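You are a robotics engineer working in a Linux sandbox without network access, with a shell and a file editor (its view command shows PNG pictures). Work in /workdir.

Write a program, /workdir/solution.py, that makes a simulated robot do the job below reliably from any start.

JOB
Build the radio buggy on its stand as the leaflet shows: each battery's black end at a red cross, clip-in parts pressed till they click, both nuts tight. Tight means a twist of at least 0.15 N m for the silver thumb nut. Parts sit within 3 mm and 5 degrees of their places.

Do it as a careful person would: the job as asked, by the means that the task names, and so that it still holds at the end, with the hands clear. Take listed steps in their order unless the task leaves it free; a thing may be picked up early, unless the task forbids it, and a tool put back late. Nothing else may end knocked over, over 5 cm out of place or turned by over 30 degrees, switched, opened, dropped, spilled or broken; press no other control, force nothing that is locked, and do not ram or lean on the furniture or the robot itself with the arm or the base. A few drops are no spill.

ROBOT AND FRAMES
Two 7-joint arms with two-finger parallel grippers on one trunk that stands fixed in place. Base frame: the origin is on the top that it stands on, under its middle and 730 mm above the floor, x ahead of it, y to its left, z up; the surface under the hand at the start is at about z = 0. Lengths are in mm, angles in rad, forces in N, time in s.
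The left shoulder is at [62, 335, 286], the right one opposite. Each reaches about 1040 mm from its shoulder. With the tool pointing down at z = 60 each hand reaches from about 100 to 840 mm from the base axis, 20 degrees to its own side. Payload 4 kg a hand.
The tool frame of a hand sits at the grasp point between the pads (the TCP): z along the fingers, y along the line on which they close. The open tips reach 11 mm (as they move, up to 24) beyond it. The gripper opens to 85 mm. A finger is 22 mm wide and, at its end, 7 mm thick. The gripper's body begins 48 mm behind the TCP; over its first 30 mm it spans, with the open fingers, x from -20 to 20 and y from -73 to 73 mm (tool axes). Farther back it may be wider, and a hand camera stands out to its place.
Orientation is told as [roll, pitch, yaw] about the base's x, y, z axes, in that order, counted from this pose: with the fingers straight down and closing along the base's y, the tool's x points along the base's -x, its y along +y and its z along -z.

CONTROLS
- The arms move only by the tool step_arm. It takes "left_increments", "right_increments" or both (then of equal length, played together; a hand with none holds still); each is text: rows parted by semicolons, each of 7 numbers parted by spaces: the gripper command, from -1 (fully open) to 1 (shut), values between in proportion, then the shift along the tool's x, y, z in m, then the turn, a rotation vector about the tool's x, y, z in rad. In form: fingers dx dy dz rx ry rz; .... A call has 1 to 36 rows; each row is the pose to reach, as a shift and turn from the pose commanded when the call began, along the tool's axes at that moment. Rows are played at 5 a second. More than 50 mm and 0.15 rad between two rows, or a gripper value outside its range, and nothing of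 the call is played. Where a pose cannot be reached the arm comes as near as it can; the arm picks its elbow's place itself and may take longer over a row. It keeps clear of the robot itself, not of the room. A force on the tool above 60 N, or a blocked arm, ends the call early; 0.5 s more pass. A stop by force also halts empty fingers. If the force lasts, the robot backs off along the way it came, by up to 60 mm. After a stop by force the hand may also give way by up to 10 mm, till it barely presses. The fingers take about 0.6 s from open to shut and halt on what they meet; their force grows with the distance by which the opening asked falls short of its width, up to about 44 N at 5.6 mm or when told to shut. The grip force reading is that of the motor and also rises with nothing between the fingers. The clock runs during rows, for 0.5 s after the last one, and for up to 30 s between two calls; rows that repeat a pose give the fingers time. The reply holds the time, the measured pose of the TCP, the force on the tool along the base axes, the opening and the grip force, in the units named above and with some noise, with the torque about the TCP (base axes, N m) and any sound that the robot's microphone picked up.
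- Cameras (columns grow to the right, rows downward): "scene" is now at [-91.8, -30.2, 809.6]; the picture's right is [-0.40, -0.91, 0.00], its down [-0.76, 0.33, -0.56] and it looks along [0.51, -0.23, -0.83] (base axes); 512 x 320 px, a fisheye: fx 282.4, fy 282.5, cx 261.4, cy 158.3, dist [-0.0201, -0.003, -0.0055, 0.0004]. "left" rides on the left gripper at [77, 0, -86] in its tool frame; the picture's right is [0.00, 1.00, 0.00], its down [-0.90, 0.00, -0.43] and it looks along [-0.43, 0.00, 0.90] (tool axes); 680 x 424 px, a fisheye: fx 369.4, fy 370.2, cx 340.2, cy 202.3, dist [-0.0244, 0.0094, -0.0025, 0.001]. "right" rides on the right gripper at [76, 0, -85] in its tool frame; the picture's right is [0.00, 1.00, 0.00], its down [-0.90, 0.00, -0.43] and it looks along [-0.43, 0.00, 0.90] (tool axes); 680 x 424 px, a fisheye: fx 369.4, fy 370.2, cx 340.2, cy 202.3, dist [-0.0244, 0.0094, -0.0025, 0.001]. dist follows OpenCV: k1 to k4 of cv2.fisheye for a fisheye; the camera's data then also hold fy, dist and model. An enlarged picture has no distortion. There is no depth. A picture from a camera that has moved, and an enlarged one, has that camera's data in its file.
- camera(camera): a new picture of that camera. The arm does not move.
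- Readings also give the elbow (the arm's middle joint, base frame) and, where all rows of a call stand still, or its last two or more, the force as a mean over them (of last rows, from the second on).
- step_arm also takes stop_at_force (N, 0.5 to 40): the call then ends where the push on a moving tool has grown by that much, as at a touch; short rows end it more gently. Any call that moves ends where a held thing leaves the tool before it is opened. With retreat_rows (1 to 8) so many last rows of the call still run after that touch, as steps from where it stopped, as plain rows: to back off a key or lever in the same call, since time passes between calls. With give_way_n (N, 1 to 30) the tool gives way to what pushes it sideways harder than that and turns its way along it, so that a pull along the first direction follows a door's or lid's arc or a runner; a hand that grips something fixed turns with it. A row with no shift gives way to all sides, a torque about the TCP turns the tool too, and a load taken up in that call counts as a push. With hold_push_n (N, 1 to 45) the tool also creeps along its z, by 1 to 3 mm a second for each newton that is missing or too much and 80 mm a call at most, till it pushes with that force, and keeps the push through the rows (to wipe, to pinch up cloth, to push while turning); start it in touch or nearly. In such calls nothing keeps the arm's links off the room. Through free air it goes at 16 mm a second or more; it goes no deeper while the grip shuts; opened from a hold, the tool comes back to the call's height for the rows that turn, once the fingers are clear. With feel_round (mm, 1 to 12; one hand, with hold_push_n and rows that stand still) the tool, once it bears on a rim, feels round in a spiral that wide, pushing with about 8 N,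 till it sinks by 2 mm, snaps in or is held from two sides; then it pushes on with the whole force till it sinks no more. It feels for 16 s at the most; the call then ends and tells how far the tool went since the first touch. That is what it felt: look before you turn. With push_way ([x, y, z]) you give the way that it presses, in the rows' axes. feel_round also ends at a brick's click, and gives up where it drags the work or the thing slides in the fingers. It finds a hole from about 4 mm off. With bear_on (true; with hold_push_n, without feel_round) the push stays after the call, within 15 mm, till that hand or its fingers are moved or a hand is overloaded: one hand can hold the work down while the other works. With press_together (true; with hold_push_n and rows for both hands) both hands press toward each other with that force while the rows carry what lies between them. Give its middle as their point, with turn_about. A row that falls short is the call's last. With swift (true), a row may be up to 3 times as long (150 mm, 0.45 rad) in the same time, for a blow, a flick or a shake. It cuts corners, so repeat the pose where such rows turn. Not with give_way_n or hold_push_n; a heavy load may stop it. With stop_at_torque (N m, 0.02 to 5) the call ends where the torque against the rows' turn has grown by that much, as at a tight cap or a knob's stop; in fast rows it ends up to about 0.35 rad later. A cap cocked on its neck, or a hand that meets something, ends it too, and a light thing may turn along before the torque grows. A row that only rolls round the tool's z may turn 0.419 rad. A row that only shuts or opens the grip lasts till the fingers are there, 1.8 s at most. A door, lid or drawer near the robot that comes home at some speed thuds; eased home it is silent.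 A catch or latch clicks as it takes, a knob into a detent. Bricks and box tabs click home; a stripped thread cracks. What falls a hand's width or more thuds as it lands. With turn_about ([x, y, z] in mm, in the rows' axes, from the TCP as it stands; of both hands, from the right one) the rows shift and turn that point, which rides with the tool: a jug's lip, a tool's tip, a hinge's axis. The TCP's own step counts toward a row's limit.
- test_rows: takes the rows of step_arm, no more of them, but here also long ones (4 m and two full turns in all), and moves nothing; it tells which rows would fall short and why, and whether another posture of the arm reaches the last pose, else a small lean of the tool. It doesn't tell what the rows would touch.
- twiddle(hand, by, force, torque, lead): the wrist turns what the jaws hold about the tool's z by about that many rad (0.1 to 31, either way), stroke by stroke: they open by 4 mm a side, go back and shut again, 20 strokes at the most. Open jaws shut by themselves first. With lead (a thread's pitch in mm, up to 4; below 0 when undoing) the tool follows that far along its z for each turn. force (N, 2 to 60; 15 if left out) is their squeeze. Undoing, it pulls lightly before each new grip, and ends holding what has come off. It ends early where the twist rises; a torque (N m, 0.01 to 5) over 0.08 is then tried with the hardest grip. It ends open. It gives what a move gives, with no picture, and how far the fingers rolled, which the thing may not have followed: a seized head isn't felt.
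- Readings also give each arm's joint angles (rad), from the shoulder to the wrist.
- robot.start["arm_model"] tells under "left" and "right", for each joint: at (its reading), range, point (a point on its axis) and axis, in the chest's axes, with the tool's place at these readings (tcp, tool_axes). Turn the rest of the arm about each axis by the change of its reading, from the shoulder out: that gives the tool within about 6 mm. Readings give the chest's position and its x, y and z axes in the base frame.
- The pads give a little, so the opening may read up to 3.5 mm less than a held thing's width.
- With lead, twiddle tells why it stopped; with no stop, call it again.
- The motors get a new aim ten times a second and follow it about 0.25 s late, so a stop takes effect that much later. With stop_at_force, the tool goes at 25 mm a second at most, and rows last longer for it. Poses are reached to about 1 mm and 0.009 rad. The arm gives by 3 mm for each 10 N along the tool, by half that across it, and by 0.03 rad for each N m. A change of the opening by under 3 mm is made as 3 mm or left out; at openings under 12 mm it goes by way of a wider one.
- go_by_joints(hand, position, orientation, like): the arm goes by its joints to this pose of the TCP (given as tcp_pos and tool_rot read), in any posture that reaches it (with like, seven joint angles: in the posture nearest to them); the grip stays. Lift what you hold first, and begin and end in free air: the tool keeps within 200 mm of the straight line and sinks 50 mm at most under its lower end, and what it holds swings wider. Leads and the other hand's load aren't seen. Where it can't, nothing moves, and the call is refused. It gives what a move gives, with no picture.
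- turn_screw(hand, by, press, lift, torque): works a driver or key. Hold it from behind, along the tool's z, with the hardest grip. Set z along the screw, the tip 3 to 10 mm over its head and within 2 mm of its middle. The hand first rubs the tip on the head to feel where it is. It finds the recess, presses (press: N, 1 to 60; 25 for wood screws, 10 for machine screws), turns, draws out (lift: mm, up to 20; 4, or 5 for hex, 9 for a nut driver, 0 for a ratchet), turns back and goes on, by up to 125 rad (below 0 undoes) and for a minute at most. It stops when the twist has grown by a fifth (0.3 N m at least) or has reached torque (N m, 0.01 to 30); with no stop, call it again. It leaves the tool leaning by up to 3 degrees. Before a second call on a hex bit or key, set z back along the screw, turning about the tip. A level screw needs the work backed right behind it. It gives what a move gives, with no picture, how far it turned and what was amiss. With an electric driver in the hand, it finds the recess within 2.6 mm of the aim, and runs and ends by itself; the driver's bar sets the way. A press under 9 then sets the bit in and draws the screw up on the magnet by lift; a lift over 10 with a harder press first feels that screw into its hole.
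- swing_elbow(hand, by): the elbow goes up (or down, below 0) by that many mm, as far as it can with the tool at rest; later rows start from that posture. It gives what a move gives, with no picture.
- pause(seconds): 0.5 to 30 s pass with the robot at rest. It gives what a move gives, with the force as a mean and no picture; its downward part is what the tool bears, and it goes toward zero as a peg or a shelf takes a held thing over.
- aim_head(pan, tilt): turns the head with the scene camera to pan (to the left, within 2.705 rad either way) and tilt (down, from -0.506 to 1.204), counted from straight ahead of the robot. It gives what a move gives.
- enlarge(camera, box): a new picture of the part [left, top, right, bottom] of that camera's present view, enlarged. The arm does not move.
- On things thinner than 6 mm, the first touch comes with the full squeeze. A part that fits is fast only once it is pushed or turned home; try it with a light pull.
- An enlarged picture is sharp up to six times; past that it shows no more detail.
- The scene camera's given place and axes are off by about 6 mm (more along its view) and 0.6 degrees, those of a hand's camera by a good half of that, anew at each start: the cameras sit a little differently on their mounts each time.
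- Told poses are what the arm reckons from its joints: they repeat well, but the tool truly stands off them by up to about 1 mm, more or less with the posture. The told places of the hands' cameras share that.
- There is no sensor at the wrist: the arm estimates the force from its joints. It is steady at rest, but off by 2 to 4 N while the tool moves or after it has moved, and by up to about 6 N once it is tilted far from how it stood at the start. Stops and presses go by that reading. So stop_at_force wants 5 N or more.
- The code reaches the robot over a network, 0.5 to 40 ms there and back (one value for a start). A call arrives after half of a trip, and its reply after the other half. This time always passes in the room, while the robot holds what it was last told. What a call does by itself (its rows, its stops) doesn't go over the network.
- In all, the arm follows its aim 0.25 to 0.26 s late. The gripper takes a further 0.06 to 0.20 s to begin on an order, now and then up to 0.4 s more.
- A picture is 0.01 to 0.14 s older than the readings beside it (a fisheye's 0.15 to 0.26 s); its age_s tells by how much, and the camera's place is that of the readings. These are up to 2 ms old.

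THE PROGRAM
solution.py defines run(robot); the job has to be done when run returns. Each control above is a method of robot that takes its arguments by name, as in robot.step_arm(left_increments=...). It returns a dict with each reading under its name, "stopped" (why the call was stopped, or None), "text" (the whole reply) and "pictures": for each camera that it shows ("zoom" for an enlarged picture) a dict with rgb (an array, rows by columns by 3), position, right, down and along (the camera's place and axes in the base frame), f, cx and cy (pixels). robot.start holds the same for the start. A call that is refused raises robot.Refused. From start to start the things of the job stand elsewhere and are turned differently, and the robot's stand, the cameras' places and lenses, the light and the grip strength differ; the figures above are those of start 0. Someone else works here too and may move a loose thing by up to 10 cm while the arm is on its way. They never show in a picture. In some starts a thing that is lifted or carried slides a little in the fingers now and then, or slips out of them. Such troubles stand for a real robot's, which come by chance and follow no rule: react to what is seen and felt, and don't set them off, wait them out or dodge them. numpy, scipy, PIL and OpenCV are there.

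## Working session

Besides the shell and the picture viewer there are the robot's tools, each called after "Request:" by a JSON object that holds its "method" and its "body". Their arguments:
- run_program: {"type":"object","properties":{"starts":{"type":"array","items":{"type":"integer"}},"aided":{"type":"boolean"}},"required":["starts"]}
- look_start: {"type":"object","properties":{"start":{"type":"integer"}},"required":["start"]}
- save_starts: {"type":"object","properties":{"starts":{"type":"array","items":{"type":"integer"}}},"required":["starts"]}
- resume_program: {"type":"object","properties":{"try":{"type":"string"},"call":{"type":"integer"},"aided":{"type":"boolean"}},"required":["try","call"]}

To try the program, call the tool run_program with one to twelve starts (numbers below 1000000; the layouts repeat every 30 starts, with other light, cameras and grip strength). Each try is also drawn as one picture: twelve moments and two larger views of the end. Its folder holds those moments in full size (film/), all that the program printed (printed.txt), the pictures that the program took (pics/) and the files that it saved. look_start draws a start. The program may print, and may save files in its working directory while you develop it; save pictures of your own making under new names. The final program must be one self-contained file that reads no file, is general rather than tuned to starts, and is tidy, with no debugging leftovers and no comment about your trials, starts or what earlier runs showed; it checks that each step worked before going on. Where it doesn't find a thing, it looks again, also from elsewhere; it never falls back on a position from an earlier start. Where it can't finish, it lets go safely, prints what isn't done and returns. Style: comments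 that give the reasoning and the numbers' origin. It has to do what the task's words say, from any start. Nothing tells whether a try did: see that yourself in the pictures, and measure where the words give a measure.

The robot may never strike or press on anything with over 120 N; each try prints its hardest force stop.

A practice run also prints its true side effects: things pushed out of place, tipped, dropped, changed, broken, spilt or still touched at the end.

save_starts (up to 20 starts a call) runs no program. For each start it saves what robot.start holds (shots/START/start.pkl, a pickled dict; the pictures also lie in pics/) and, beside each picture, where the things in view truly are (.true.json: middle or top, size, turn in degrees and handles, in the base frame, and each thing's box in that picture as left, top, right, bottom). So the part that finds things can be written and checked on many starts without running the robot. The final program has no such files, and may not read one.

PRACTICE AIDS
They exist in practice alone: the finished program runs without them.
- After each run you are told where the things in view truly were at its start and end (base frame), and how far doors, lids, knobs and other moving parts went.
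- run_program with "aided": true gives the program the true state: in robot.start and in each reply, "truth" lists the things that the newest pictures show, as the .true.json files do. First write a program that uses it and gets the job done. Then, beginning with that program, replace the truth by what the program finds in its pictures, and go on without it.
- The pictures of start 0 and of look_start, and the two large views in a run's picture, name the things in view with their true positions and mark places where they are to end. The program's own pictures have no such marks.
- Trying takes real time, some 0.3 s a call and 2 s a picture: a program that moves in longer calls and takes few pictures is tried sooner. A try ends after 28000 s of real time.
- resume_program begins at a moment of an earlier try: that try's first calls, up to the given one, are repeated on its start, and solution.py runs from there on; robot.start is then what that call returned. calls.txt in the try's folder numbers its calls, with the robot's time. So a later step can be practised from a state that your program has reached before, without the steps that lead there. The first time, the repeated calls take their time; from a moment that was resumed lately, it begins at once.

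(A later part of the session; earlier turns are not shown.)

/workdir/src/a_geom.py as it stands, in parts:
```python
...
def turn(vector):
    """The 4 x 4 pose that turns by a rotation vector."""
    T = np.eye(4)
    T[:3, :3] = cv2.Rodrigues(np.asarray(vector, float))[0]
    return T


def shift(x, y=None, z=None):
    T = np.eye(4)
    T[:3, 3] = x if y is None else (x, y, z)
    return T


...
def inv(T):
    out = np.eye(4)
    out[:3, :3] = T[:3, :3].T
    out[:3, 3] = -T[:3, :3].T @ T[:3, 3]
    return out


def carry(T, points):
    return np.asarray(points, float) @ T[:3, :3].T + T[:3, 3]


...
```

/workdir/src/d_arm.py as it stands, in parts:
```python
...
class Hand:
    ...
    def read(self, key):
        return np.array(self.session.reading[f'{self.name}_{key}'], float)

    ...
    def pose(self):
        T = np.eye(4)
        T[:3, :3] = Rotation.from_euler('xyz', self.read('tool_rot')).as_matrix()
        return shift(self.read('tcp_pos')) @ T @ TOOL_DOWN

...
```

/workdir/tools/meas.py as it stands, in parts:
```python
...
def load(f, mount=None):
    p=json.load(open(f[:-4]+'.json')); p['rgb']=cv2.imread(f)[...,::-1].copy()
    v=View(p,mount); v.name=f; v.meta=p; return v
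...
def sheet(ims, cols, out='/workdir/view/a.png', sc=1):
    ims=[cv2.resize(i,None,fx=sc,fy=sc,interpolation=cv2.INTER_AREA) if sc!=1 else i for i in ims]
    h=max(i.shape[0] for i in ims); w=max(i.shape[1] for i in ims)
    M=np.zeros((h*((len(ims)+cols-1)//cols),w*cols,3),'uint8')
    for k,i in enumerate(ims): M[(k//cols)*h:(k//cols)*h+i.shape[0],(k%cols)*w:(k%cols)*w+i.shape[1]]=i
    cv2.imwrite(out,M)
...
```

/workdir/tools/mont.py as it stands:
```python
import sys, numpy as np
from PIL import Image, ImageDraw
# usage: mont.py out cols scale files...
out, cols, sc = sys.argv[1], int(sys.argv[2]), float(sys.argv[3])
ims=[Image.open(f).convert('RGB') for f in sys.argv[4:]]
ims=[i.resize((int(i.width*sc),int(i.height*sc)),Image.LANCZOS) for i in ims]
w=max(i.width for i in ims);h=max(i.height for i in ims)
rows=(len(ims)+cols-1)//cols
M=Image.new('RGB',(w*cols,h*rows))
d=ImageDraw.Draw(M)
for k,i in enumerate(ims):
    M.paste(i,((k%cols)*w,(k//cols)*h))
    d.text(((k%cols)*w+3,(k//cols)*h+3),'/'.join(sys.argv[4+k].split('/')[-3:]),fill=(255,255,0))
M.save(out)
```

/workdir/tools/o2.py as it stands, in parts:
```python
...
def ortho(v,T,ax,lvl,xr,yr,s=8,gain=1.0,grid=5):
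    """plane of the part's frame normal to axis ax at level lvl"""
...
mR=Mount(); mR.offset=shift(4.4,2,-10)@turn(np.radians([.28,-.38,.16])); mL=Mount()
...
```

```bash
cd /workdir && tail -62 solution.py; cat tools/meas.py tools/m_ch.py tools/m2.py tools/m_parts.py tools/o2.py; ls runs/007_start0 runs/006_start0 runs/005_start0| head -220 | tr '\n' ' '
```

```text
    def pose_to_see(self, point, bearing, tilt, distance):
        """The tool's pose that aims the camera at the point, tilted from straight down towards the bearing."""
        along = np.array([np.sin(tilt) * np.cos(bearing), np.sin(tilt) * np.sin(bearing), -np.cos(tilt)])
        right = np.array([-np.sin(bearing), np.cos(bearing), 0])
        return frame(right, np.cross(along, right), along, point - distance * along) @ inv(self.camera)


import json
np.set_printoptions(suppress=True, precision=2, linewidth=200)
def keep(name, view, hand=None, **extra):
    cv2.imwrite(name + '.png', view.rgb[..., ::-1])
    T = view.told
    d = dict(position=T[:3, 3].tolist(), right=T[:3, 0].tolist(), down=T[:3, 1].tolist(), along=T[:3, 2].tolist(), f=view.told_f,
             cx=view.centre[0] + 0.5, cy=view.centre[1] + 0.5, mount=view.mount.offset.tolist(), **extra)
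    if hand is not None: d.update(arm=hand.name, tool=hand.pose.tolist(), gap=hand.gap)
    json.dump(d, open(name + '.json', 'w'))
def odd(r):
    known = ('time_s', 'left_', 'right_', 'chest', 'head pan', 'left joints allow', 'right joints allow')
    return ' | '.join(l for l in r['text'].split('\n') if not l.startswith(known))
def run(robot):
    S = Session(robot); L, R = Hand(S, 'left'), Hand(S, 'right')
    def go(h, T):
        q = h.chain.posture(T)
        if q is None: print('no posture', T[:3, 3]); return False
        t0 = S.reading['time_s']; q0 = h.joints
        try: r = h.go(q)
        except robot.Refused as e: print('refused', e); return False
        print(h.name, 'dt %.1f' % (r['time_s'] - t0), 'dq', q - q0, 'err', h.joints - q, np.round(apart(h.pose, T), 3), odd(r))
        h.slide(T); a = apart(h.pose, T); h.slide(T); print('   ', np.round(a, 4), np.round(apart(h.pose, T), 4))
        return True
    def dn(x, y, z, yaw): return shift(x, y, z) @ turn(Z * yaw) @ TOOL_DOWN
    go(R, dn(400, -400, 260, -1.5))
    go(L, dn(350, 80, 280, 1.5))
    k = 0
    for yaw, tilt in ((1.57, 0.3), (2.3, 0.7), (3.14, 0.45), (4.0, 0.6), (4.71, 0.3), (5.3, 0.6)):
        for y in (-90, -210):
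            P = np.array([310, y, 40.]); T = L.pose_to_see(P, yaw, tilt, 230)
            if T[0, 3] - 310 * T[0, 2] > 520: print('skip'); continue
            if go(L, T): keep('cl%02d' % k, L.look(P, 75), L); k += 1
    go(L, dn(330, 0, 200, 1.57))
    for yaw, tag in ((1.57, 'x'), (3.14, 'y')):
        go(L, dn(330, 0, 200, yaw))
        P = np.array([330, 0, 260.])
        go(R, R.pose_to_see(P, 1.2, 1.25, 330))
        for gap in ((85, 50, 20, 0) if tag == 'x' else (85,)):
            L.set_gap(gap); print(gap, L.gap, L.read('gripper_force'), S.reading['time_s'])
            keep('h%s%d' % (tag, gap), R.look(P, 110), R, other=L.pose.tolist())
    go(R, dn(400, -400, 260, -1.5))
    for gap in (85, 60, 40, 20, 10, 0):
        L.set_gap(gap); print(gap, L.gap)
        keep('own%d' % gap, L.look(L.pose[:3, 3], 60), L)
    # touch the table with several openings
    go(L, dn(330, 120, 120, 3.14))
    for gap in (85, 60, 40, 20, 0):
        L.set_gap(gap); L.slide(dn(310, 120, 35, 3.14))
        r = L.slide(dn(310, 120, 5, 3.14), speed=8, stop_at_force=6)
        print(gap, L.gap, L.pose[:3, 3], L.read('ft_force'), odd(r))
        r = S.call('pause', seconds=0.5); print('    ', L.pose[:3, 3], L.read('ft_force'), odd(r))
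        L.slide(dn(310, 120, 35, 3.14))
    L.set_gap(85); L.slide(dn(310, 120, 150, 3.14))
    P = np.array([0, 0, 100.]); go(L, L.pose_to_see(P, 3.5, 1.1, 380)); keep('pole', L.look(P, 170), L)
import sys, json, glob, pickle
import numpy as np, cv2
np.set_printoptions(suppress=True, precision=2, linewidth=200)
exec(''.join(open('/workdir/src/'+f).read() for f in ('a_geom.py','b_models.py','c_vision.py')))
def load(f, mount=None):
    p=json.load(open(f[:-4]+'.json')); p['rgb']=cv2.imread(f)[...,::-1].copy()
    v=View(p,mount); v.name=f; v.meta=p; return v
def overlay(view, things, gain=1.0, s=1, others=()):
    im=np.clip(255*(view.rgb[...,::-1]/255.*gain)**0.75,0,255).astype('uint8')
    im=cv2.resize(im,None,fx=s,fy=s,interpolation=cv2.INTER_CUBIC)
    for t in things:
        e=Edges(view,t,[o for o in [*things,*others] if o is not t],1,count=1500)
        if not e.count: continue
        m,w=e.match(np.zeros(e.count),0.3)
        for p,ww in zip(e.pixels,w):
            x,y=np.round((p+0.5)*s-0.5).astype(int)
            if 0<=y<im.shape[0] and 0<=x<im.shape[1]: im[y,x]=(0,255,0) if ww>0.5 else (255,0,255)
    return im
def sheet(ims, cols, out='/workdir/view/a.png', sc=1):
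    ims=[cv2.resize(i,None,fx=sc,fy=sc,interpolation=cv2.INTER_AREA) if sc!=1 else i for i in ims]
    h=max(i.shape[0] for i in ims); w=max(i.shape[1] for i in ims)
    M=np.zeros((h*((len(ims)+cols-1)//cols),w*cols,3),'uint8')
    for k,i in enumerate(ims): M[(k//cols)*h:(k//cols)*h+i.shape[0],(k%cols)*w:(k%cols)*w+i.shape[1]]=i
    cv2.imwrite(out,M)
def bundle(items, mounts=(), reaches=(3,1.5,1,0.6,0.6), psig=1.0, vsig=0.0, lens=0.01, verbose=True):
    """items: list of dict(build, params, pose, views, doubt); fits params, poses, mounts (+ per view shift)"""
    for it in items: it.setdefault('p0',dict(it['params'])); it.setdefault('pose0',it['pose'].copy())
    views=list({id(v):v for it in items for v in it['views']}.values())
    for v in views: v.told0=getattr(v,'told0',v.told.copy())
    for rnd,reach in enumerate(reaches):
        n=7*len(mounts)+3*len(views); idx=[]
        for it in items: idx.append(n); n+=6+len(it['params'])
        sig=np.ones(n); pull=np.zeros(n); terms=[]
        for k,m in enumerate(mounts):
            sig[7*k:7*k+7]=[5,5,8,.01,.01,.01,lens]; pull[7*k:7*k+7]=-np.r_[m.offset[:3,3],rotvec(m.offset),m.lens-1]
        for k,v in enumerate(views):
            o=7*len(mounts)+3*k; sig[o:o+3]=max(vsig,1e-3); pull[o:o+3]=v.told0[:3,3]-v.told[:3,3]
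        for it,i in zip(items,idx):
            P=it['params']; solid=Solid(it['build'](**P)); th=Thing(solid,it['pose']); it['thing']=th
            dV=[np.vstack([c for c,_ in it['build'](**{**P,k:P[k]+1e-3})])-solid.corners for k in P]
            sig[i:i+6]=it['doubt']; pull[i:i+6]=np.r_[it['pose0'][:3,3]-th.pose[:3,3],rotvec(it['pose0']@inv(th.pose))]
            sig[i+6:i+6+len(P)]=psig if reach<=1.6 else 1e-3; pull[i+6:i+6+len(P)]=[it['p0'][k]-P[k] for k in P]
            for v in it['views']:
                e=Edges(v,th,it.get('others',[]),reach,count=1200)
                if e.count<10: continue
                J=np.zeros((e.count,n)); J[:,i:i+6]=e.pose_slopes(th.pose[:3,3])
                for k,m in enumerate(mounts):
                    if v.mount is m: J[:,7*k:7*k+7]=e.mount_slopes(v)
                o=7*len(mounts)+3*views.index(v); J[:,o:o+3]=-e.slope
                a=solid.ends[e.edge]
                for k,d in enumerate(dV):
                    dx=(d[a[:,0]]*(1-e.share[:,None])+d[a[:,1]]*e.share[:,None])@th.pose[:3,:3].T/1e-3
                    J[:,i+6+k]=(dx*e.slope).sum(1)
                terms.append((e,J))
        st=solve_edges(terms,np.diag(sig**-2.)/10,pull,reach)
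        for k,m in enumerate(mounts):
            d=st[7*k:7*k+7]; m.offset=m.offset@shift(d[:3])@turn(d[3:6]); m.lens*=1+d[6]
        for k,v in enumerate(views):
            o=7*len(mounts)+3*k; v.told[:3,3]+=st[o:o+3]
        for it,i in zip(items,idx):
            it['pose']=nudged(it['pose'],st[i:i+6]); it['params']={k:v+st[i+6+j] for j,(k,v) in enumerate(it['params'].items())}
            it['thing']=Thing(Solid(it['build'](**it['params'])),it['pose'])
    if verbose:
        for m in mounts: print('mount',m.offset[:3,3],np.degrees(rotvec(m.offset)),round(m.lens,4))
        print('support',np.array([e.support() for e,_ in terms]))
        if vsig: print('view shifts',np.array([v.told[:3,3]-v.told0[:3,3] for v in views]).T)
        for it in items:
            print('pose',it['pose'][:3,3],Rotation.from_matrix(it['pose'][:3,:3]).as_euler('xyz',degrees=True))
            print(', '.join('%s=%.2f'%kv for kv in it['params'].items()))
exec(open('/workdir/tools/meas.py').read())
P=dict(L=118,W=28,th=4,ra=-82,fa=82,bw=8,by0=21.5,by1=27.5,slot=2.4,seat=11,bh=18,bb=3,bi=1.4,rp=-42,fp=59,pr=4.5,ph=34,sr=2.5,sh=48,
 w0=-36.5,w0i=-33.5,w1i=19.5,w1=22.5,wh=13,d0=-27,d1=13,pitch=18,dt=1.5,dh=6,cx=9,gx=39,gp=6,
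 r0=24.5,r1=54,ry=20.8,rt=2,rh=4,c0=-101,c1=-49.5,cy=23,k0=66,k1=100,ch=4,ct=2,m0=-73.3,m1=-57.5,my0=-19.7,my1=6.6,mz=3,mh=7,
 s0=-117,s1=-103.5,sy=12.8,st=2.3,sz=14,bx=110,by=14.4,br=3.4,pz=8,x0=-46,x1=46,xy0=28.3,xy1=34,xz=3)
def build(**k):
    g=type('P',(),k); o=[box((-g.L,g.L),(-g.W,g.W),(-g.th,0),'grey')]
    for s in (-1,1):
        for a in (g.ra,g.fa):
            o.append(box((a-g.bw,a+g.bw),(s*g.by0,s*g.by1),(0,g.seat),'grey'))
            for t in (-1,1): o.append(box((a+t*g.slot,a+t*g.bw),(s*g.by0,s*g.by1),(0,g.bh),'grey',(g.bb,g.bi,g.bi)))
        for y in (0.5,1.5): o.append(box((g.d0,g.d1),(s*y*g.pitch-g.dt,s*y*g.pitch+g.dt),(0,g.dh),'grey',(1.5,1,1)))
        for y in (0.5,1.5): o.append(box((g.gx-2,g.gx+2),(s*y*g.gp-1.25,s*y*g.gp+1.25),(0,0.2),'brass'))
        o.append(box((g.r0,g.r1),(s*g.ry,s*(g.ry-g.rt)),(0,g.rh),'grey',(1.2,.7,.7)))
        o.append(box((g.s0,g.s1),(s*g.sy,s*(g.sy-g.st)),(0,g.sz),'grey',(1.5,.8,.8)))
        o.append(lathe(2,[(0,g.br),(g.pz-3,g.br),(g.pz,1.3)],'grey',(g.bx,s*g.by),16))
        o.append(box((g.x0,g.x1),(s*g.xy0,s*g.xy1),(-32,g.xz),'wood'))
        for a,b in ((g.c0+2,g.c0+6),(g.c1-2,g.c1-6),(g.k0+2,g.k0+6),(g.k1-2,g.k1-6)): o.append(box((a,b),(s*g.cy,s*(g.cy-g.ct)),(0,g.ch),'grey',(1.2,.7,.7)))
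    for p in (g.rp,g.fp):
        o.append(lathe(2,[(0,g.pr),(g.ph,g.pr)],'grey',(p,0),16)); o.append(lathe(2,[(g.ph,g.sr),(g.sh-1,g.sr),(g.sh,g.sr-0.8)],'steel',(p,0),16))
    for a,b in ((g.w0,g.w0i),(g.w1i,g.w1)): o.append(box((a,b),(-g.W,g.W),(0,g.wh),'grey',(1.5,1,0.1)))
    for y in (-1,0,1):
        o.append(box((g.cx-5,g.cx+5),(y*g.pitch-1.2,y*g.pitch+1.2),(0,0.15),'red')); o.append(box((g.cx-1.2,g.cx+1.2),(y*g.pitch-5,y*g.pitch+5),(0,0.15),'red'))
    for a,b in ((g.r0,g.r0+g.rt),(g.r1,g.r1-g.rt)): o.append(box((a,b),(-g.ry,g.ry),(0,g.rh),'grey',(1.2,.7,.7)))
    for a,b in ((g.s0,g.s0+g.st),(g.s1,g.s1-g.st)): o.append(box((a,b),(-g.sy,g.sy),(0,g.sz),'grey',(1.5,.8,.8)))
    for a,b in ((g.c0,g.c0+g.ct),(g.c1,g.c1-g.ct),(g.k0,g.k0+g.ct),(g.k1,g.k1-g.ct)): o.append(box((a,b),(-g.cy,g.cy),(0,g.ch),'grey',(1.2,.7,.7)))
    o.append(box((g.m0,g.m1),(g.my0,g.my1),(0,g.mz),'grey'))
    my=(g.my0+g.my1)/2; mx=(g.m0+g.m1)/2
    for a,b in ((g.m0,g.m0-2),(g.m1,g.m1+2)): o.append(box((a,b),(my-10.5,my+10.5),(0,g.mh),'grey',(1.2,.7,.7)))
    for a,b in ((g.my0,g.my0-1.5),(g.my1,g.my1+1.5)): o.append(box((mx-4.7,mx+4.7),(a,b),(0,g.mh),'grey',(1.2,.5,.5)))
    return o
if __name__=='__main__':
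    m=Mount(); m.offset=shift(-1.8,-2.2,-10)@turn([0,0,0.007])
    V=[load(f,m) for f in sorted(glob.glob('runs/005_start0/ch??.png'))]
    it=dict(build=build,params=P,pose=shift(310,-150,32)@turn(-Z*np.pi/2),views=V[:3],doubt=[.01,.01,.01,1e-4,1e-4,.01])
    bundle([it],[m],reaches=(6,4,2))
    it['views']=V; it['doubt']=[1,1,1,1e-3,1e-3,.01]
    bundle([it],[m],reaches=(6,4,3,2,1.5,1,1,0.6,0.6))
    sheet([overlay(V[k],[it['thing']]) for k in (0,1,2,3,7,17)],3)
__name__='x'
exec(open('/workdir/tools/m_ch.py').read())
P.update(L=118,W=28,th=4,by0=21,by1=27,seat=11,bb=2.5,bi=1.5,rp=-44,fp=58,pr=4,ph=32,sr=2.4,w0=-36.8,w0i=-33.8,w1i=19.1,w1=22.2,wh=12,d0=-28,d1=12,pitch=17.75,dh=7.4,cx=8,gx=38,r0=23.5,r1=52.5,ry=20.5,rt=2,rh=4.3,c0=-101.5,c1=-50.4,cy=22.3,k0=65,k1=99,ch=3.6,m0=-74,m1=-58,my0=-19.3,my1=6.3,mh=6,s1=-104,sy=12.5,sz=12,by=14,br=3,pz=8.5,x0=-45,x1=45,xz=5)
m=Mount(); m.offset=shift(4.4,2,-10)@turn(np.radians([.28,-.38,.16]))
V=[load(f,m) for f in sorted(glob.glob('runs/005_start0/ch??.png'))]
it=dict(build=build,params=P,pose=shift(308.8,-149.8,32)@turn(-Z*np.pi/2),views=V,doubt=[1,1,1,3e-3,3e-3,.01])
bundle([it],[m],reaches=(2,1.5,1,1,0.6,0.6,0.6,0.5,0.5),vsig=0.3,lens=0.002)
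e=overlay(V[3],[it['thing']],s=2)[300:1000,200:1300]; f=overlay(V[2],[it['thing']],s=2)[300:1000,200:1300]
sheet([e,f],2)
__name__='x'
exec(open('/workdir/tools/o2.py').read())
def G(f):
    return lambda **k: f(type('P',(),k))
def hull(pts,paint): return np.array(pts,float),paint
@G
def body(g):
    o=[box((g.x0,g.x1),(-g.w,g.w),(0,g.t),'red')]
    o.append(hull([(x,s*y,z) for s in (-1,1) for x,y,z in ((g.c0,g.cw,g.t),(g.c1,g.cw,g.t),(g.c0,g.cw,g.t+2),(g.c1,g.cw,g.t+2),(g.r0,g.rw,g.h),(g.r1,g.rw,g.h))],'red'))
    o.append(hull([(x,s*y,z) for s in (-1,1) for x,y,z in ((g.x1,g.nw,g.t),(g.x1,g.nw,0),(g.n1,g.nw,g.nz),(g.n1-1,g.nw,g.nz-2.5))],'red'))
    for s in (-1,1):
        o.append(prism(1,[(g.k0,0),(g.k1,0),(g.k1-g.ki,-g.kz),(g.k0+g.ki,-g.kz)],(s*g.w,s*(g.w-2)),'red'))
        o.append(box((g.a0,g.a1),(s*g.y0,s*g.y1),(g.t,g.t+.2),'white')); o.append(box((g.b0,g.b1),(s*g.y0,s*g.y1),(g.h,g.h+.2),'white'))
    for x in (-44,58): o.append(lathe(2,[(g.t,g.hr),(g.t+.1,g.hr)],'hole',(x,0),16))
    o.append(lathe(2,[(g.t,g.sr),(g.sz,g.sr)],'black',(g.sx,g.sy),16)); o.append(lathe(2,[(g.sz,g.sh),(g.sz+.1,g.sh)],'hole',(g.sx,g.sy),16))
    o.append(hull([(x+d,s*g.gw,z+d) for s in (-1,1) for d in (0,-1) for x,z in ((g.g0,g.gz0),(g.g1,g.gz1))],'black'))
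    return o
PB=dict(x0=-99.5,x1=96,w=27.3,t=3,c0=-27,c1=42.4,cw=21,r0=-16,r1=24,rw=19.5,h=20.5,nw=26,n1=120,nz=-9,k0=-48,k1=50,ki=5.5,kz=12,a0=65.5,a1=95.7,b0=-12,b1=20,y0=3,y1=9,hr=3.3,sr=6,sz=13,sx=-75.5,sy=14,sh=3.1,gw=17,g0=27,gz0=19,g1=41,gz1=7.5)
@G
def wing(g):
    return [box((-g.a,g.a),(-g.b,g.b),(1.5,g.z0),'black'),hull([(s*(g.a-d),t*(g.b-d),z) for s in (-1,1) for t in (-1,1) for d,z in ((1,0),(0,1.5))],'black'),
      box((-g.c+g.o,g.c+g.o),(-g.s,g.s),(g.z0,g.z1),'white')]+[box((-g.e+g.o,g.e+g.o),(s*g.s,s*g.s1),(g.e0,g.e1),'black') for s in (-1,1)]
PW=dict(a=4,b=10,z0=56,z1=59.5,c=16,s=42.5,s1=44.5,e=17,e0=51,e1=66,o=0)
@G
def aerial(g):
    return [lathe(2,[(0,2),(1,2.8),(g.z0,2.8)],'black',sides=12),lathe(2,[(g.z0,g.r),(g.z1,g.r),(g.z2,g.r2)],'black',sides=16),lathe(2,[(g.z2,g.rr),(g.z3,g.rr)],'steel',sides=16),
      lathe(2,[(g.z3-3.8,1.5),(g.z3-1.8,g.b),(g.z3+1.8,g.b),(g.z3+3.8,1.8)],'yellow',sides=16)]
PA=dict(z0=7,r=6,z1=26,z2=31,r2=2,rr=1.3,z3=87,b=3.8)
@G
def nut(g): return [lathe(2,[(0,g.r),(g.z,g.r)],'mirror'),lathe(2,[(g.z,g.R),(g.h,g.R)],'mirror'),lathe(2,[(g.h,g.hr),(g.h+.1,g.hr)],'hole',sides=16)]
PN=dict(r=6.5,z=14,R=12.7,h=28,hr=2.8)
@G
def bump(g): return [box((g.x0,g.x1),(-g.w,g.w),(0,g.h),'black'),prism(2,[(g.x1,-g.w),(g.x2,-g.w2),(g.x3,0),(g.x2,g.w2),(g.x1,g.w)],(0,g.h),'black')]+[lathe(2,[(g.h,g.r),(g.h+.1,g.r)],'hole',(0,s*g.y),16) for s in (-1,1)]
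PU=dict(x0=-8,x1=9,w=31,h=14,x2=17,w2=22,x3=20,r=3.4,y=14)
@G
def recv(g): return [box((-g.a,g.a),(-g.b,g.b),(0,g.h),'purple'),box((-g.c,g.c),(-g.d,g.d),(g.h,g.h+.2),'white')]
PR=dict(a=12,b=18,h=17,c=8,d=14)
@G
def motor(g):
    a=np.radians(np.r_[np.arange(-45,46,15),np.arange(135,226,15)]); out=np.c_[np.clip(g.r*np.sin(a)*1.06,-g.f,g.f),g.r*np.cos(a)]
    out[[0,6,7,13],1]=np.sign(out[[0,6,7,13],1])*np.sqrt(g.r**2-g.f**2); out[1:6,0]/=1.06; out[8:13,0]/=1.06
    return [prism(1,out,(-12.5,g.c),'red'),prism(1,out,(g.c,g.e),'steel'),lathe(1,[(g.e,1),(g.p0,1)],'steel',sides=8),lathe(1,[(g.p0,g.pr),(g.p1,g.pr)],'brass',sides=16)]
PM=dict(r=10,f=7.5,c=-8,e=12.5,p0=15,p1=21,pr=4.7)
def axle(g,gear):
    o=[lathe(1,[(-30,g.r),(30,g.r)],'steel',sides=16)]
    for s in (-1,1):
        o+=[lathe(1,[(s*g.h0,g.hr-1.5),(s*(g.h0+1.5),g.hr),(s*g.t0,g.hr)],'yellow',sides=16),lathe(1,[(s*g.t0,g.r0),(s*(g.t0+g.b),g.R),(s*(g.t1-g.b),g.R),(s*g.t1,g.r0)],'black',sides=32),
            lathe(1,[(s*(g.t0-.1),g.rim),(s*(g.t1+.1),g.rim)],'yellow')]
    if gear: o.append(lathe(1,[(g.g0,g.gr),(g.g1,g.gr)],'white'))
    return o
PX=dict(r=2,h0=28.5,hr=5.5,t0=38,t1=54,r0=20,b=2.5,R=23.6,rim=14)
def cover(g,paint):
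    o=[box((-g.a,g.a),(-g.b,g.b),(g.z,g.h),paint)]
    for s in (-1,1): o+=[box((-g.a,g.a),(s*g.b0,s*g.b),(g.z0,g.z),paint),box((s*g.l0,s*g.l1),(-g.lb,g.lb),(0,g.z),paint)]
    return o
@G
def bat(g): return [lathe(0,[(-25,g.r),(g.c,g.r)],'orange'),lathe(0,[(g.c,g.r),(g.e,g.r)],'black'),lathe(0,[(g.e,2.5),(g.n,2.5)],'steel',sides=12)]
@G
def rack(g):
    return [box((-g.a,g.a),(-g.b,g.b),(0,g.h),'wood')]+[box((s*g.px-3,s*g.px+3),(k*g.pp+t*g.py-1.4,k*g.pp+t*g.py+1.4),(g.h,g.ph),'wood') for s in (-1,1) for t in (-1,1) for k in (-1,0,1)]
@G
def rack2(g):
    o=[box((-g.a,g.a),(g.b0,g.b1),(0,g.h),'wood'),lathe(2,[(g.h,g.r),(g.sh,g.r)],'wood',sides=16),box((-g.wa,g.wa),(g.w0,g.w1),(g.h,g.wh),'wood')]
    return o+[lathe(2,[(g.h,1.8),(g.ph,1.8)],'steel',(0,y),8) for y in (g.p0,g.p1)]
def I(b,P,pose,views,doubt=[1,1,.3,1e-3,1e-3,.02],**k): return dict(build=b,params=dict(P),pose=pose,views=[VV.setdefault(n,None) or VV.__setitem__(n,L(n)) or VV[n] for n in views.split()],doubt=doubt,**k)
VV={}
def centred(b,P,x,y,z,yaw,R=np.eye(4)):
    s=Solid(b(**P)); T=at(x,y,z,yaw)@R@shift(-s.middle); T[2,3]-=carry(T,s.corners)[:,2].min(); return T
mR.offset=shift(3.9,1.16,-10.5)@turn(np.radians([0,-.23,.12]))
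cv,cl=G(lambda g:cover(g,'blue')),G(lambda g:cover(g,'green'))
ga,fa=G(lambda g:axle(g,1)),G(lambda g:axle(g,0))
right=[I(body,PB,at(208,-493,12,37)@shift(-10,0,0),'body0 body1 body2 body3'),
 I(wing,PW,centred(wing,PW,509,-514,12,87,turn(-Y*np.radians(75))),'wing0 wing1 wing2 wing4',[1,1,.5,.02,.02,.02]),
 I(aerial,PA,at(450,-445,12,0),'aerial0 aerial1 wing4',[1,1,.1,.01,.01,1e-4]),
 I(nut,PN,at(364,-358,0,0),'nut0 nut1 aerial0'),I(bump,PU,at(382,-263,0,176)@shift(-6,0,0),'bump1 bump2'),I(recv,PR,at(221,-185,0,48),'recv1 recv2'),
 I(rack2,dict(a=23,b0=-70,b1=140,h=10,r=7.5,sh=19,wa=12.5,w0=-47,w1=-33,wh=22,ph=20,p0=45,p1=90),at(450,-445,0,0),'aerial0 aerial1 wing4 wing0 wing1',[.5,.5,.1,1e-3,1e-3,1e-3])]
left=[I(cv,dict(a=23,b=27,z=26,h=29,b0=21,z0=18.3,l0=20,l1=23,lb=20),at(401,287,0,111),'cover0 cover1 cover2'),
 I(cl,dict(a=14,b=27,z=20,h=23,b0=21,z0=18.3,l0=11,l1=14,lb=20),at(540,205,0,-139),'clamp0 clamp1 clamp2'),
 I(motor,PM,centred(motor,PM,392,183,8,-114,turn(Y*np.pi/2)),'motor1 motor2 motor3 bat0 bat1'),
 I(ga,dict(PX,g0=8,g1=14,gr=11.6),at(190,74,24,-95),'gear2 gear3'),I(fa,PX,at(224,175,24,-74),'front1'),
 I(bat,dict(r=7.1,c=9,e=24,n=25),at(454,120,17,-178),'bat0 bat1'),I(bat,dict(r=7.1,c=9,e=24,n=25),at(449,225,7,-21),'cover0 bat0'),
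 I(rack,dict(a=30,b=75,h=10,px=20,pp=50,py=7.6,ph=13),at(435,105,0,0),'bat0 bat1',[4,4,.1,1e-3,1e-3,1e-3])]
bundle(left[:3],[mL],reaches=(8,6,4,3,2),verbose=False,lens=1e-4)
bundle(left,[mL],reaches=(6,4,3,2,1.5,1.5,1,1,.6,.6),lens=1e-4,vsig=.2)
bundle(right,[],reaches=(6,4,3,2,1.5,1.5,1,1,.6,.6),vsig=.3)
T=[i['thing'] for i in left+right]
def crop(n,w=450):
    im=overlay(VV[n],T,gain=1.3); return im[70:610,70:610]
sheet([crop(n) for n in 'body2 body3 wing0 wing1 aerial0 nut1 bump2 recv2 cover1 clamp2 motor1 gear3 gear2 bat0 aerial1 cover2'.split()],4,sc=0.9)
exec(open('/workdir/tools/meas.py').read())
def ortho(v,T,ax,lvl,xr,yr,s=8,gain=1.0,grid=5):
    """plane of the part's frame normal to axis ax at level lvl"""
    a,b=np.meshgrid(np.arange(xr[0],xr[1],1/s),np.arange(yr[1],yr[0],-1/s))
    Q=np.insert(np.stack([a,b],-1),ax,lvl,axis=2)
    im=sample(v.rgb[...,::-1].copy(),v.pixels(carry(T,Q)))
    im=np.clip(255*(im/255.*gain)**0.7,0,255).astype('uint8'); ov=im.copy()
    for g in range(int(np.ceil(xr[0]/grid))*grid,int(xr[1]),grid):
        u=int(round((g-xr[0])*s)); cv2.line(ov,(u,0),(u,im.shape[0]),(0,255,255) if g%(2*grid)==0 else (255,255,0),1)
    for g in range(int(np.ceil(yr[0]/grid))*grid,int(yr[1]),grid):
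        u=int(round((yr[1]-g)*s)); cv2.line(ov,(0,u),(im.shape[1],u),(0,255,255) if g%(2*grid)==0 else (255,255,0),1)
    im=cv2.addWeighted(im,0.78,ov,0.22,0)
    for g in range(int(np.ceil(xr[0]/grid/2))*grid*2,int(xr[1]),grid*2): cv2.putText(im,str(g),(int((g-xr[0])*s)+2,12),0,0.4,(0,255,255))
    for g in range(int(np.ceil(yr[0]/grid/2))*grid*2,int(yr[1]),grid*2): cv2.putText(im,str(g),(2,int((yr[1]-g)*s)-2),0,0.4,(0,255,255))
    return im
mR=Mount(); mR.offset=shift(4.4,2,-10)@turn(np.radians([.28,-.38,.16])); mL=Mount()
def L(n): 
    f='runs/006_start0/%s.png'%n
    return load(f, mL if json.load(open(f[:-4]+'.json'))['arm']=='left' else mR)
def at(x,y,z,yaw): return shift(x,y,z)@turn(Z*np.radians(yaw))
if __name__=='__main__':
    B=at(208,-493,0,37)
    a=ortho(L('body2'),B,2,13,(-120,120),(-35,35)); b=ortho(L('body3'),B,1,-28,(-120,120),(-5,45)); c=ortho(L('body0'),B,2,33,(-120,120),(-35,35))
    W=at(509,-514,0,87)
    d=[ortho(L('wing1'),W,1,44,(-40,45),(-5,45),gain=1.6),ortho(L('wing1'),W,1,10,(-40,45),(-5,45),gain=1.6),ortho(L('aerial0'),at(450,-445,0,-90),1,0,(-15,15),(5,105),s=4)]
    d[2]=cv2.copyMakeBorder(d[2],0,0,0,1920-680*2-120,0)
    cv2.imwrite('view/b.png',np.vstack([a,b,c,np.hstack(d)]))
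runs/005_start0: calls.txt ch00.json ch00.png ch01.json ch01.png ch01p.json ch01p.png ch02.json ch02.png ch10.json ch10.png ch11.json ch11.png ch11p.json ch11p.png ch12.json ch12.png ch20.json ch20.png ch21.json ch21.png ch21p.json ch21p.png ch22.json ch22.png ch30.json ch30.png ch31.json ch31.png ch31p.json ch31p.png ch32.json ch32.png ch40.json ch40.png ch41.json ch41.png ch41p.json ch41p.png ch42.json ch42.png ch50.json ch50.png ch51.json ch51.png ch51p.json ch51p.png ch52.json ch52.png film film.png pics printed.txt solution.py  runs/006_start0: aerial0.json aerial0.png aerial1.json aerial1.png bat0.json bat0.png bat1.json bat1.png body0.json body0.png body1.json body1.png body2.json body2.png body3.json body3.png bump1.json bump1.png bump2.json bump2.png calls.txt clamp0.json clamp0.png clamp1.json clamp1.png clamp2.json clamp2.png clamp3.json clamp3.png cover0.json cover0.png cover1.json cover1.png cover2.json cover2.png film film.png front1.json front1.png gear2.json gear2.png gear3.json gear3.png motor1.json motor1.png motor2.json motor2.png motor3.json motor3.png nut0.json nut0.png nut1.json nut1.png pics printed.txt recv1.json recv1.png recv2.json recv2.png solution.py wing0.json wing0.png wing1.json wing1.png wing2.json wing2.png wing3.json wing3.png wing4.json wing4.png  runs/007_start0: calls.txt cl00.json cl00.png cl01.json cl01.png cl02.json cl02.png cl03.json cl03.png cl04.json cl04.png cl05.json cl05.png cl06.json cl06.png cl07.json cl07.png cl08.json cl08.png film film.png hx0.json hx0.png hx20.json hx20.png hx50.json hx50.png hx85.json hx85.png hy85.json hy85.png own0.json own0.png own10.json own10.png own20.json own20.png own40.json own40.png own60.json own60.png own85.json own85.png pics pole.json pole.png printed.txt solution.py 
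```

```bash
cd /workdir && python3 tools/mont.py view/a.png 3 0.9 runs/007_start0/hx85.png runs/007_start0/hx20.png runs/007_start0/hy85.png runs/007_start0/own85.png runs/007_start0/own20.png runs/007_start0/pole.png; ls runs/004_start0 | head -50 | tr '\n' ' '
```

```text
calls.txt film film.png leaf01.json leaf01.png leaf02.json leaf02.png leaf03.json leaf03.png leaf04.json leaf04.png leaf05.json leaf05.png leaf06.json leaf06.png leaf07.json leaf07.png leaf08.json leaf08.png leaf09.json leaf09.png leaf10.json leaf10.png leaf11.json leaf11.png leaf12.json leaf12.png leaf13.json leaf13.png leaf14.json leaf14.png leaf15.json leaf15.png pics printed.txt solution.py 
```

View /workdir/view/a.png

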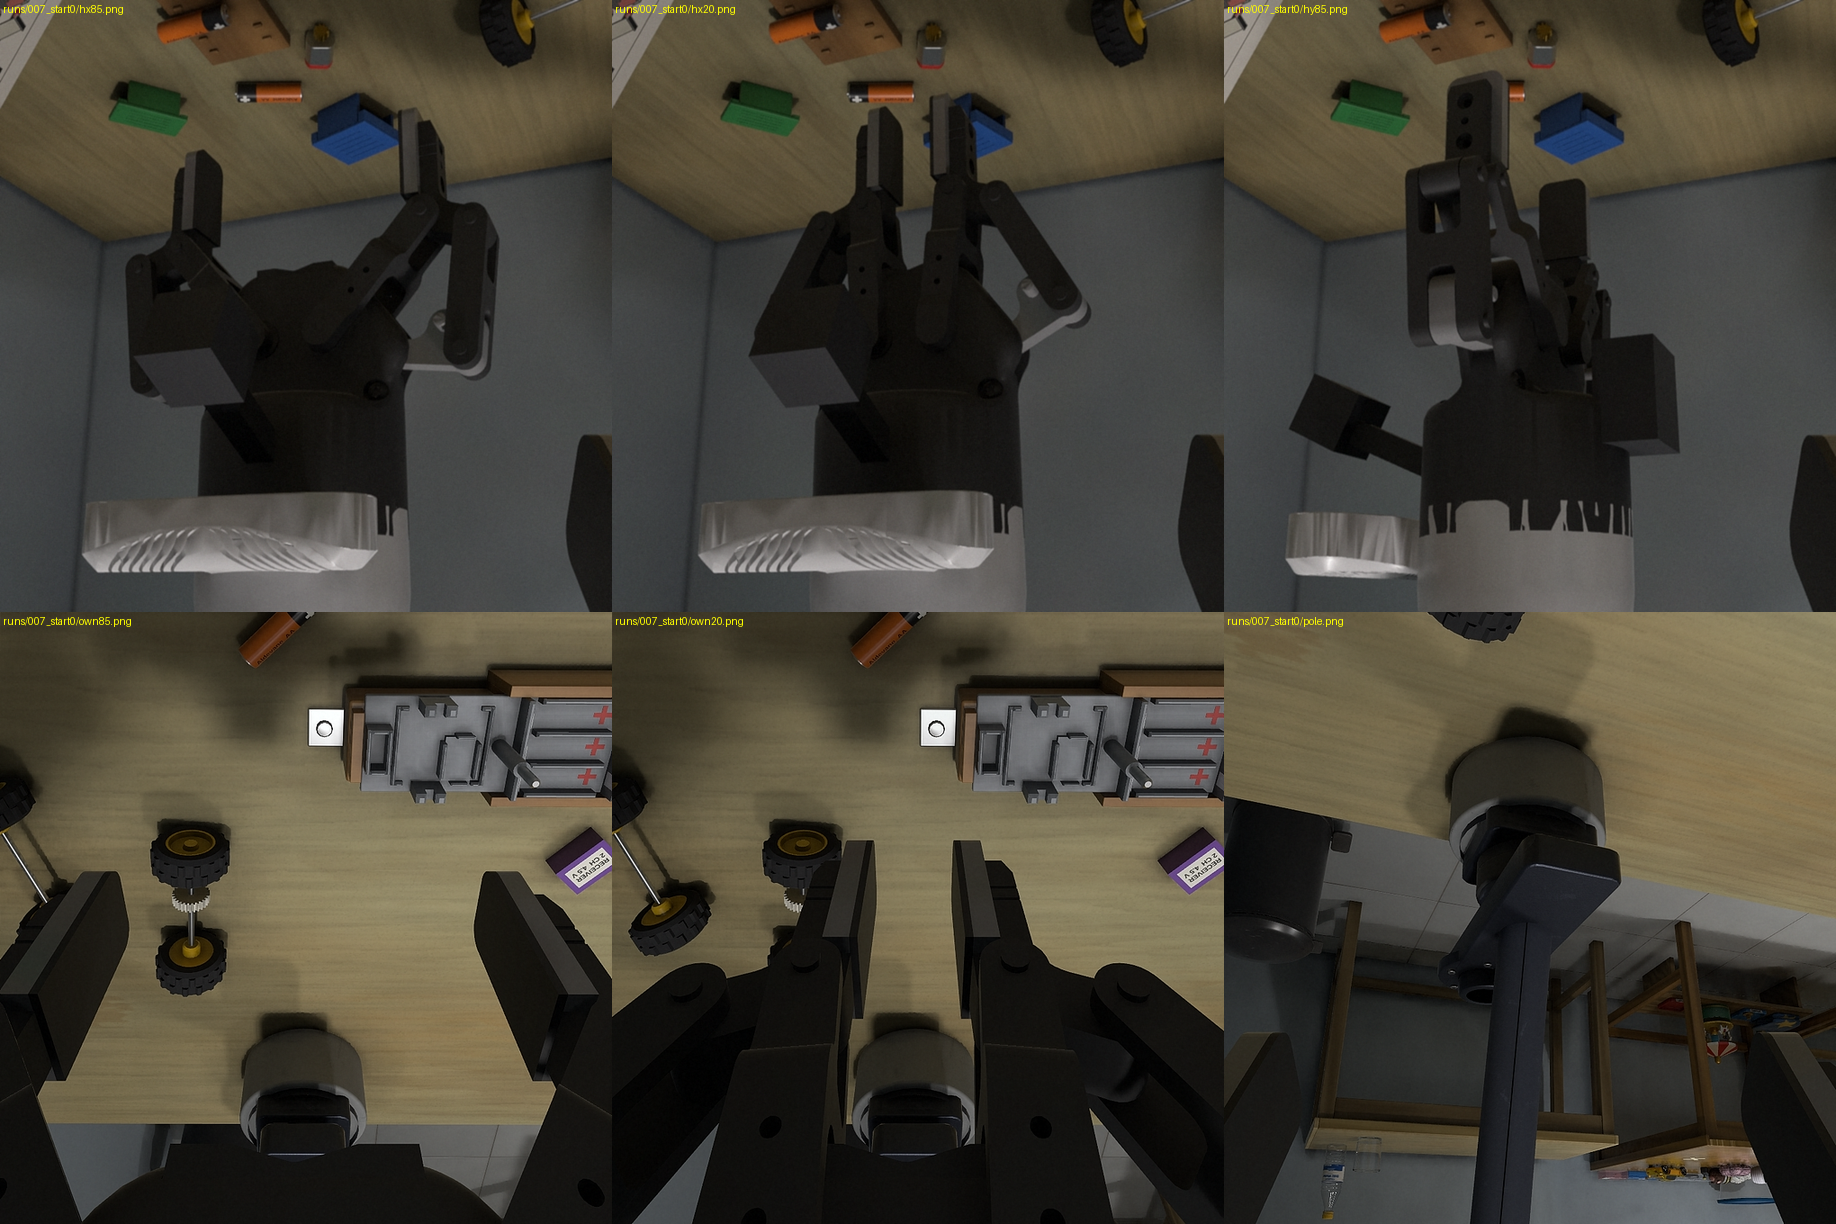

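View /workdir/start0/pics/000_scene.png

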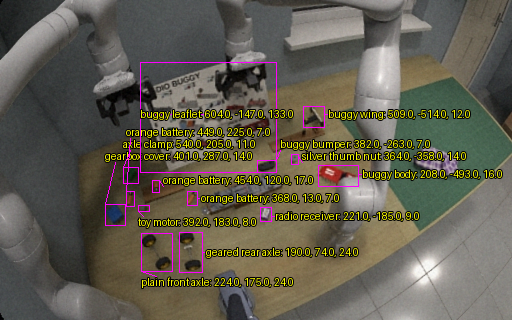

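```bash
cd /workdir && cat > /tmp/g.py <<'E'
__name__='x'
exec(open('/workdir/tools/o2.py').read())
mR.offset=shift(3.9,1.16,-10.5)@turn(np.radians([0,-.23,.12]))
def V(n): return load('runs/007_start0/%s.png'%n,mR)
ims=[]
for n,ax,lvl in (('hx85',0,13),('hx20',0,13),('hy85',1,0)):
    v=V(n); T=np.array(v.meta['other'])
    print(carry(inv(T),v.pose[:3,3]))
    ims.append(ortho(v,T,ax,lvl,(-110,110),(-190,40),s=3,gain=2.2,grid=10))
sheet(ims,3)
E
python3 /tmp/g.py; cat runs/007_start0/printed.txt | tail -32 | cut -c1-220
```

```text
[ 297.76  120.95 -169.39]
[ 298.37  119.86 -169.74]
[-122.3  297.4 -170.6]
    [0.61 0.01] [0.6  0.01]
85 85.2 0.0 78.3
50 50.4 0.1 79.7
20 20.4 0.1 80.9
0 0.0 32.2 82.1
left dt 5.3 dq [-0.01  0.   -0.01 -0.01  0.    0.01 -1.57] err [ 0.02 -0.    0.02  0.   -0.01 -0.    0.01] [1.4 0. ] 
    [0.73 0.01] [0.46 0.01]
right dt 0.8 dq [ 0.01  0.01  0.01  0.   -0.   -0.    0.  ] err [-0.01 -0.01 -0.01 -0.   -0.    0.   -0.  ] [1.34 0.01] 
    [0.51 0.01] [0.55 0.01]
85 85.2 0.0 93.4
right dt 9.7 dq [ 0.31  0.56  0.01 -0.43  0.8  -0.31  3.1 ] err [-0.04 -0.   -0.04  0.    0.01 -0.   -0.  ] [1.54 0.01] 
    [0.42 0.01] [0.79 0.  ]
85 85.2
60 60.0
40 40.0
20 20.0
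10 10.0
0 0.0
left dt 1.8 dq [-0.24 -0.02 -0.02  0.38  0.01 -0.36  0.22] err [-0. -0. -0. -0.  0.  0.  0.] [1.24 0.  ] 
    [0.55 0.  ] [0.62 0.  ]
85 84.8 [310.6 119.7  11.1] [0.7 0.2 2.6] stopped in row 18 (left hand): the force on the tool changed by as much as was asked; the commanded pose now lies on the row's line, as far along as the tool got
     [310.5 119.7  11.1] [0.8 0.1 2.4] 
60 60.0 [310.  119.7  18.9] [0.3 0.9 2. ] stopped in row 12 (left hand): the force on the tool changed by as much as was asked; the commanded pose now lies on the row's line, as far along as the tool got
     [310.  119.7  18.9] [0.2 0.9 1.8] 
40 40.0 [309.9 119.6  22.6] [0.  0.3 1.4] stopped in row 10 (left hand): the force on the tool changed by as much as was asked; the commanded pose now lies on the row's line, as far along as the tool got
     [309.9 119.6  22.6] [-0.1  0.6  1.2] 
20 20.0 [309.7 120.3  24.2] [-0.6  1.3  0.1] stopped in row 11 (left hand): the force on the tool changed by as much as was asked; the commanded pose now lies on the row's line, as far along as the tool got
     [309.8 120.2  24.2] [-0.5  1.1 -0.2] 
0 0.0 [309.7 119.6  23.9] [-0.5  0.6  1. ] stopped in row 9 (left hand): the force on the tool changed by as much as was asked; the commanded pose now lies on the row's line, as far along as the tool got
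     [309.8 119.5  23.9] [-0.5  0.6  0.7] 
left dt 2.6 dq [-0.19  0.04 -0.01 -0.21 -0.49  0.66  0.03] err [-0.02  0.   -0.02 -0.    0.   -0.   -0.01] [1.15 0.  ] 
    [0.1  0.01] [0.2 0. ]
```

View /workdir/view/a.png

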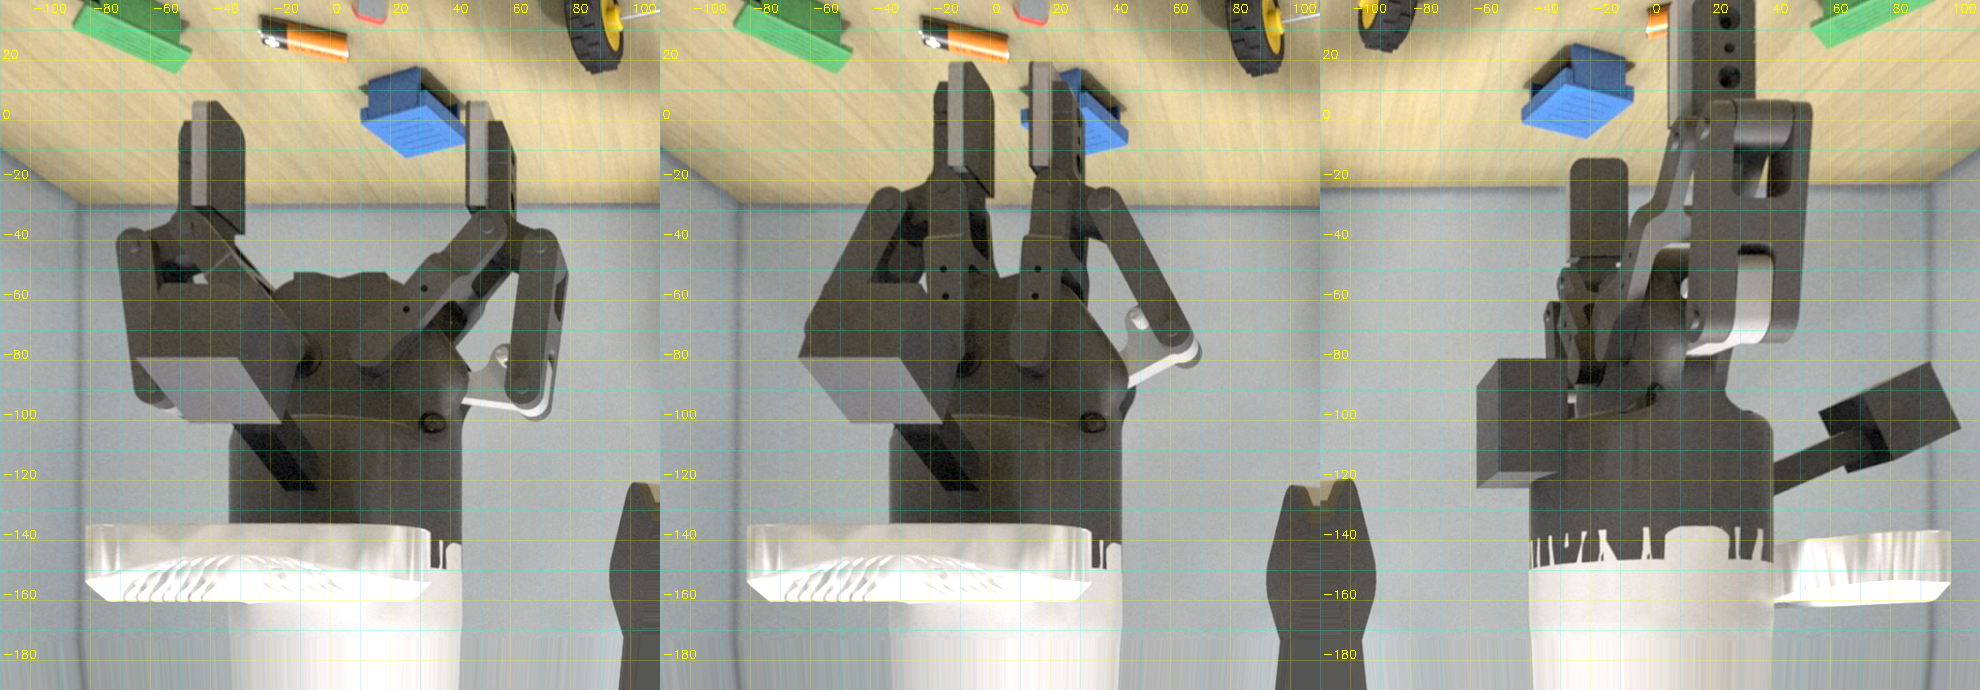

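```bash
cd /workdir
python3 tools/mont.py view/a.png 4 0.7 runs/004_start0/leaf0[2-9].png runs/004_start0/leaf1[0-3].png
```

```text
(no output)
```

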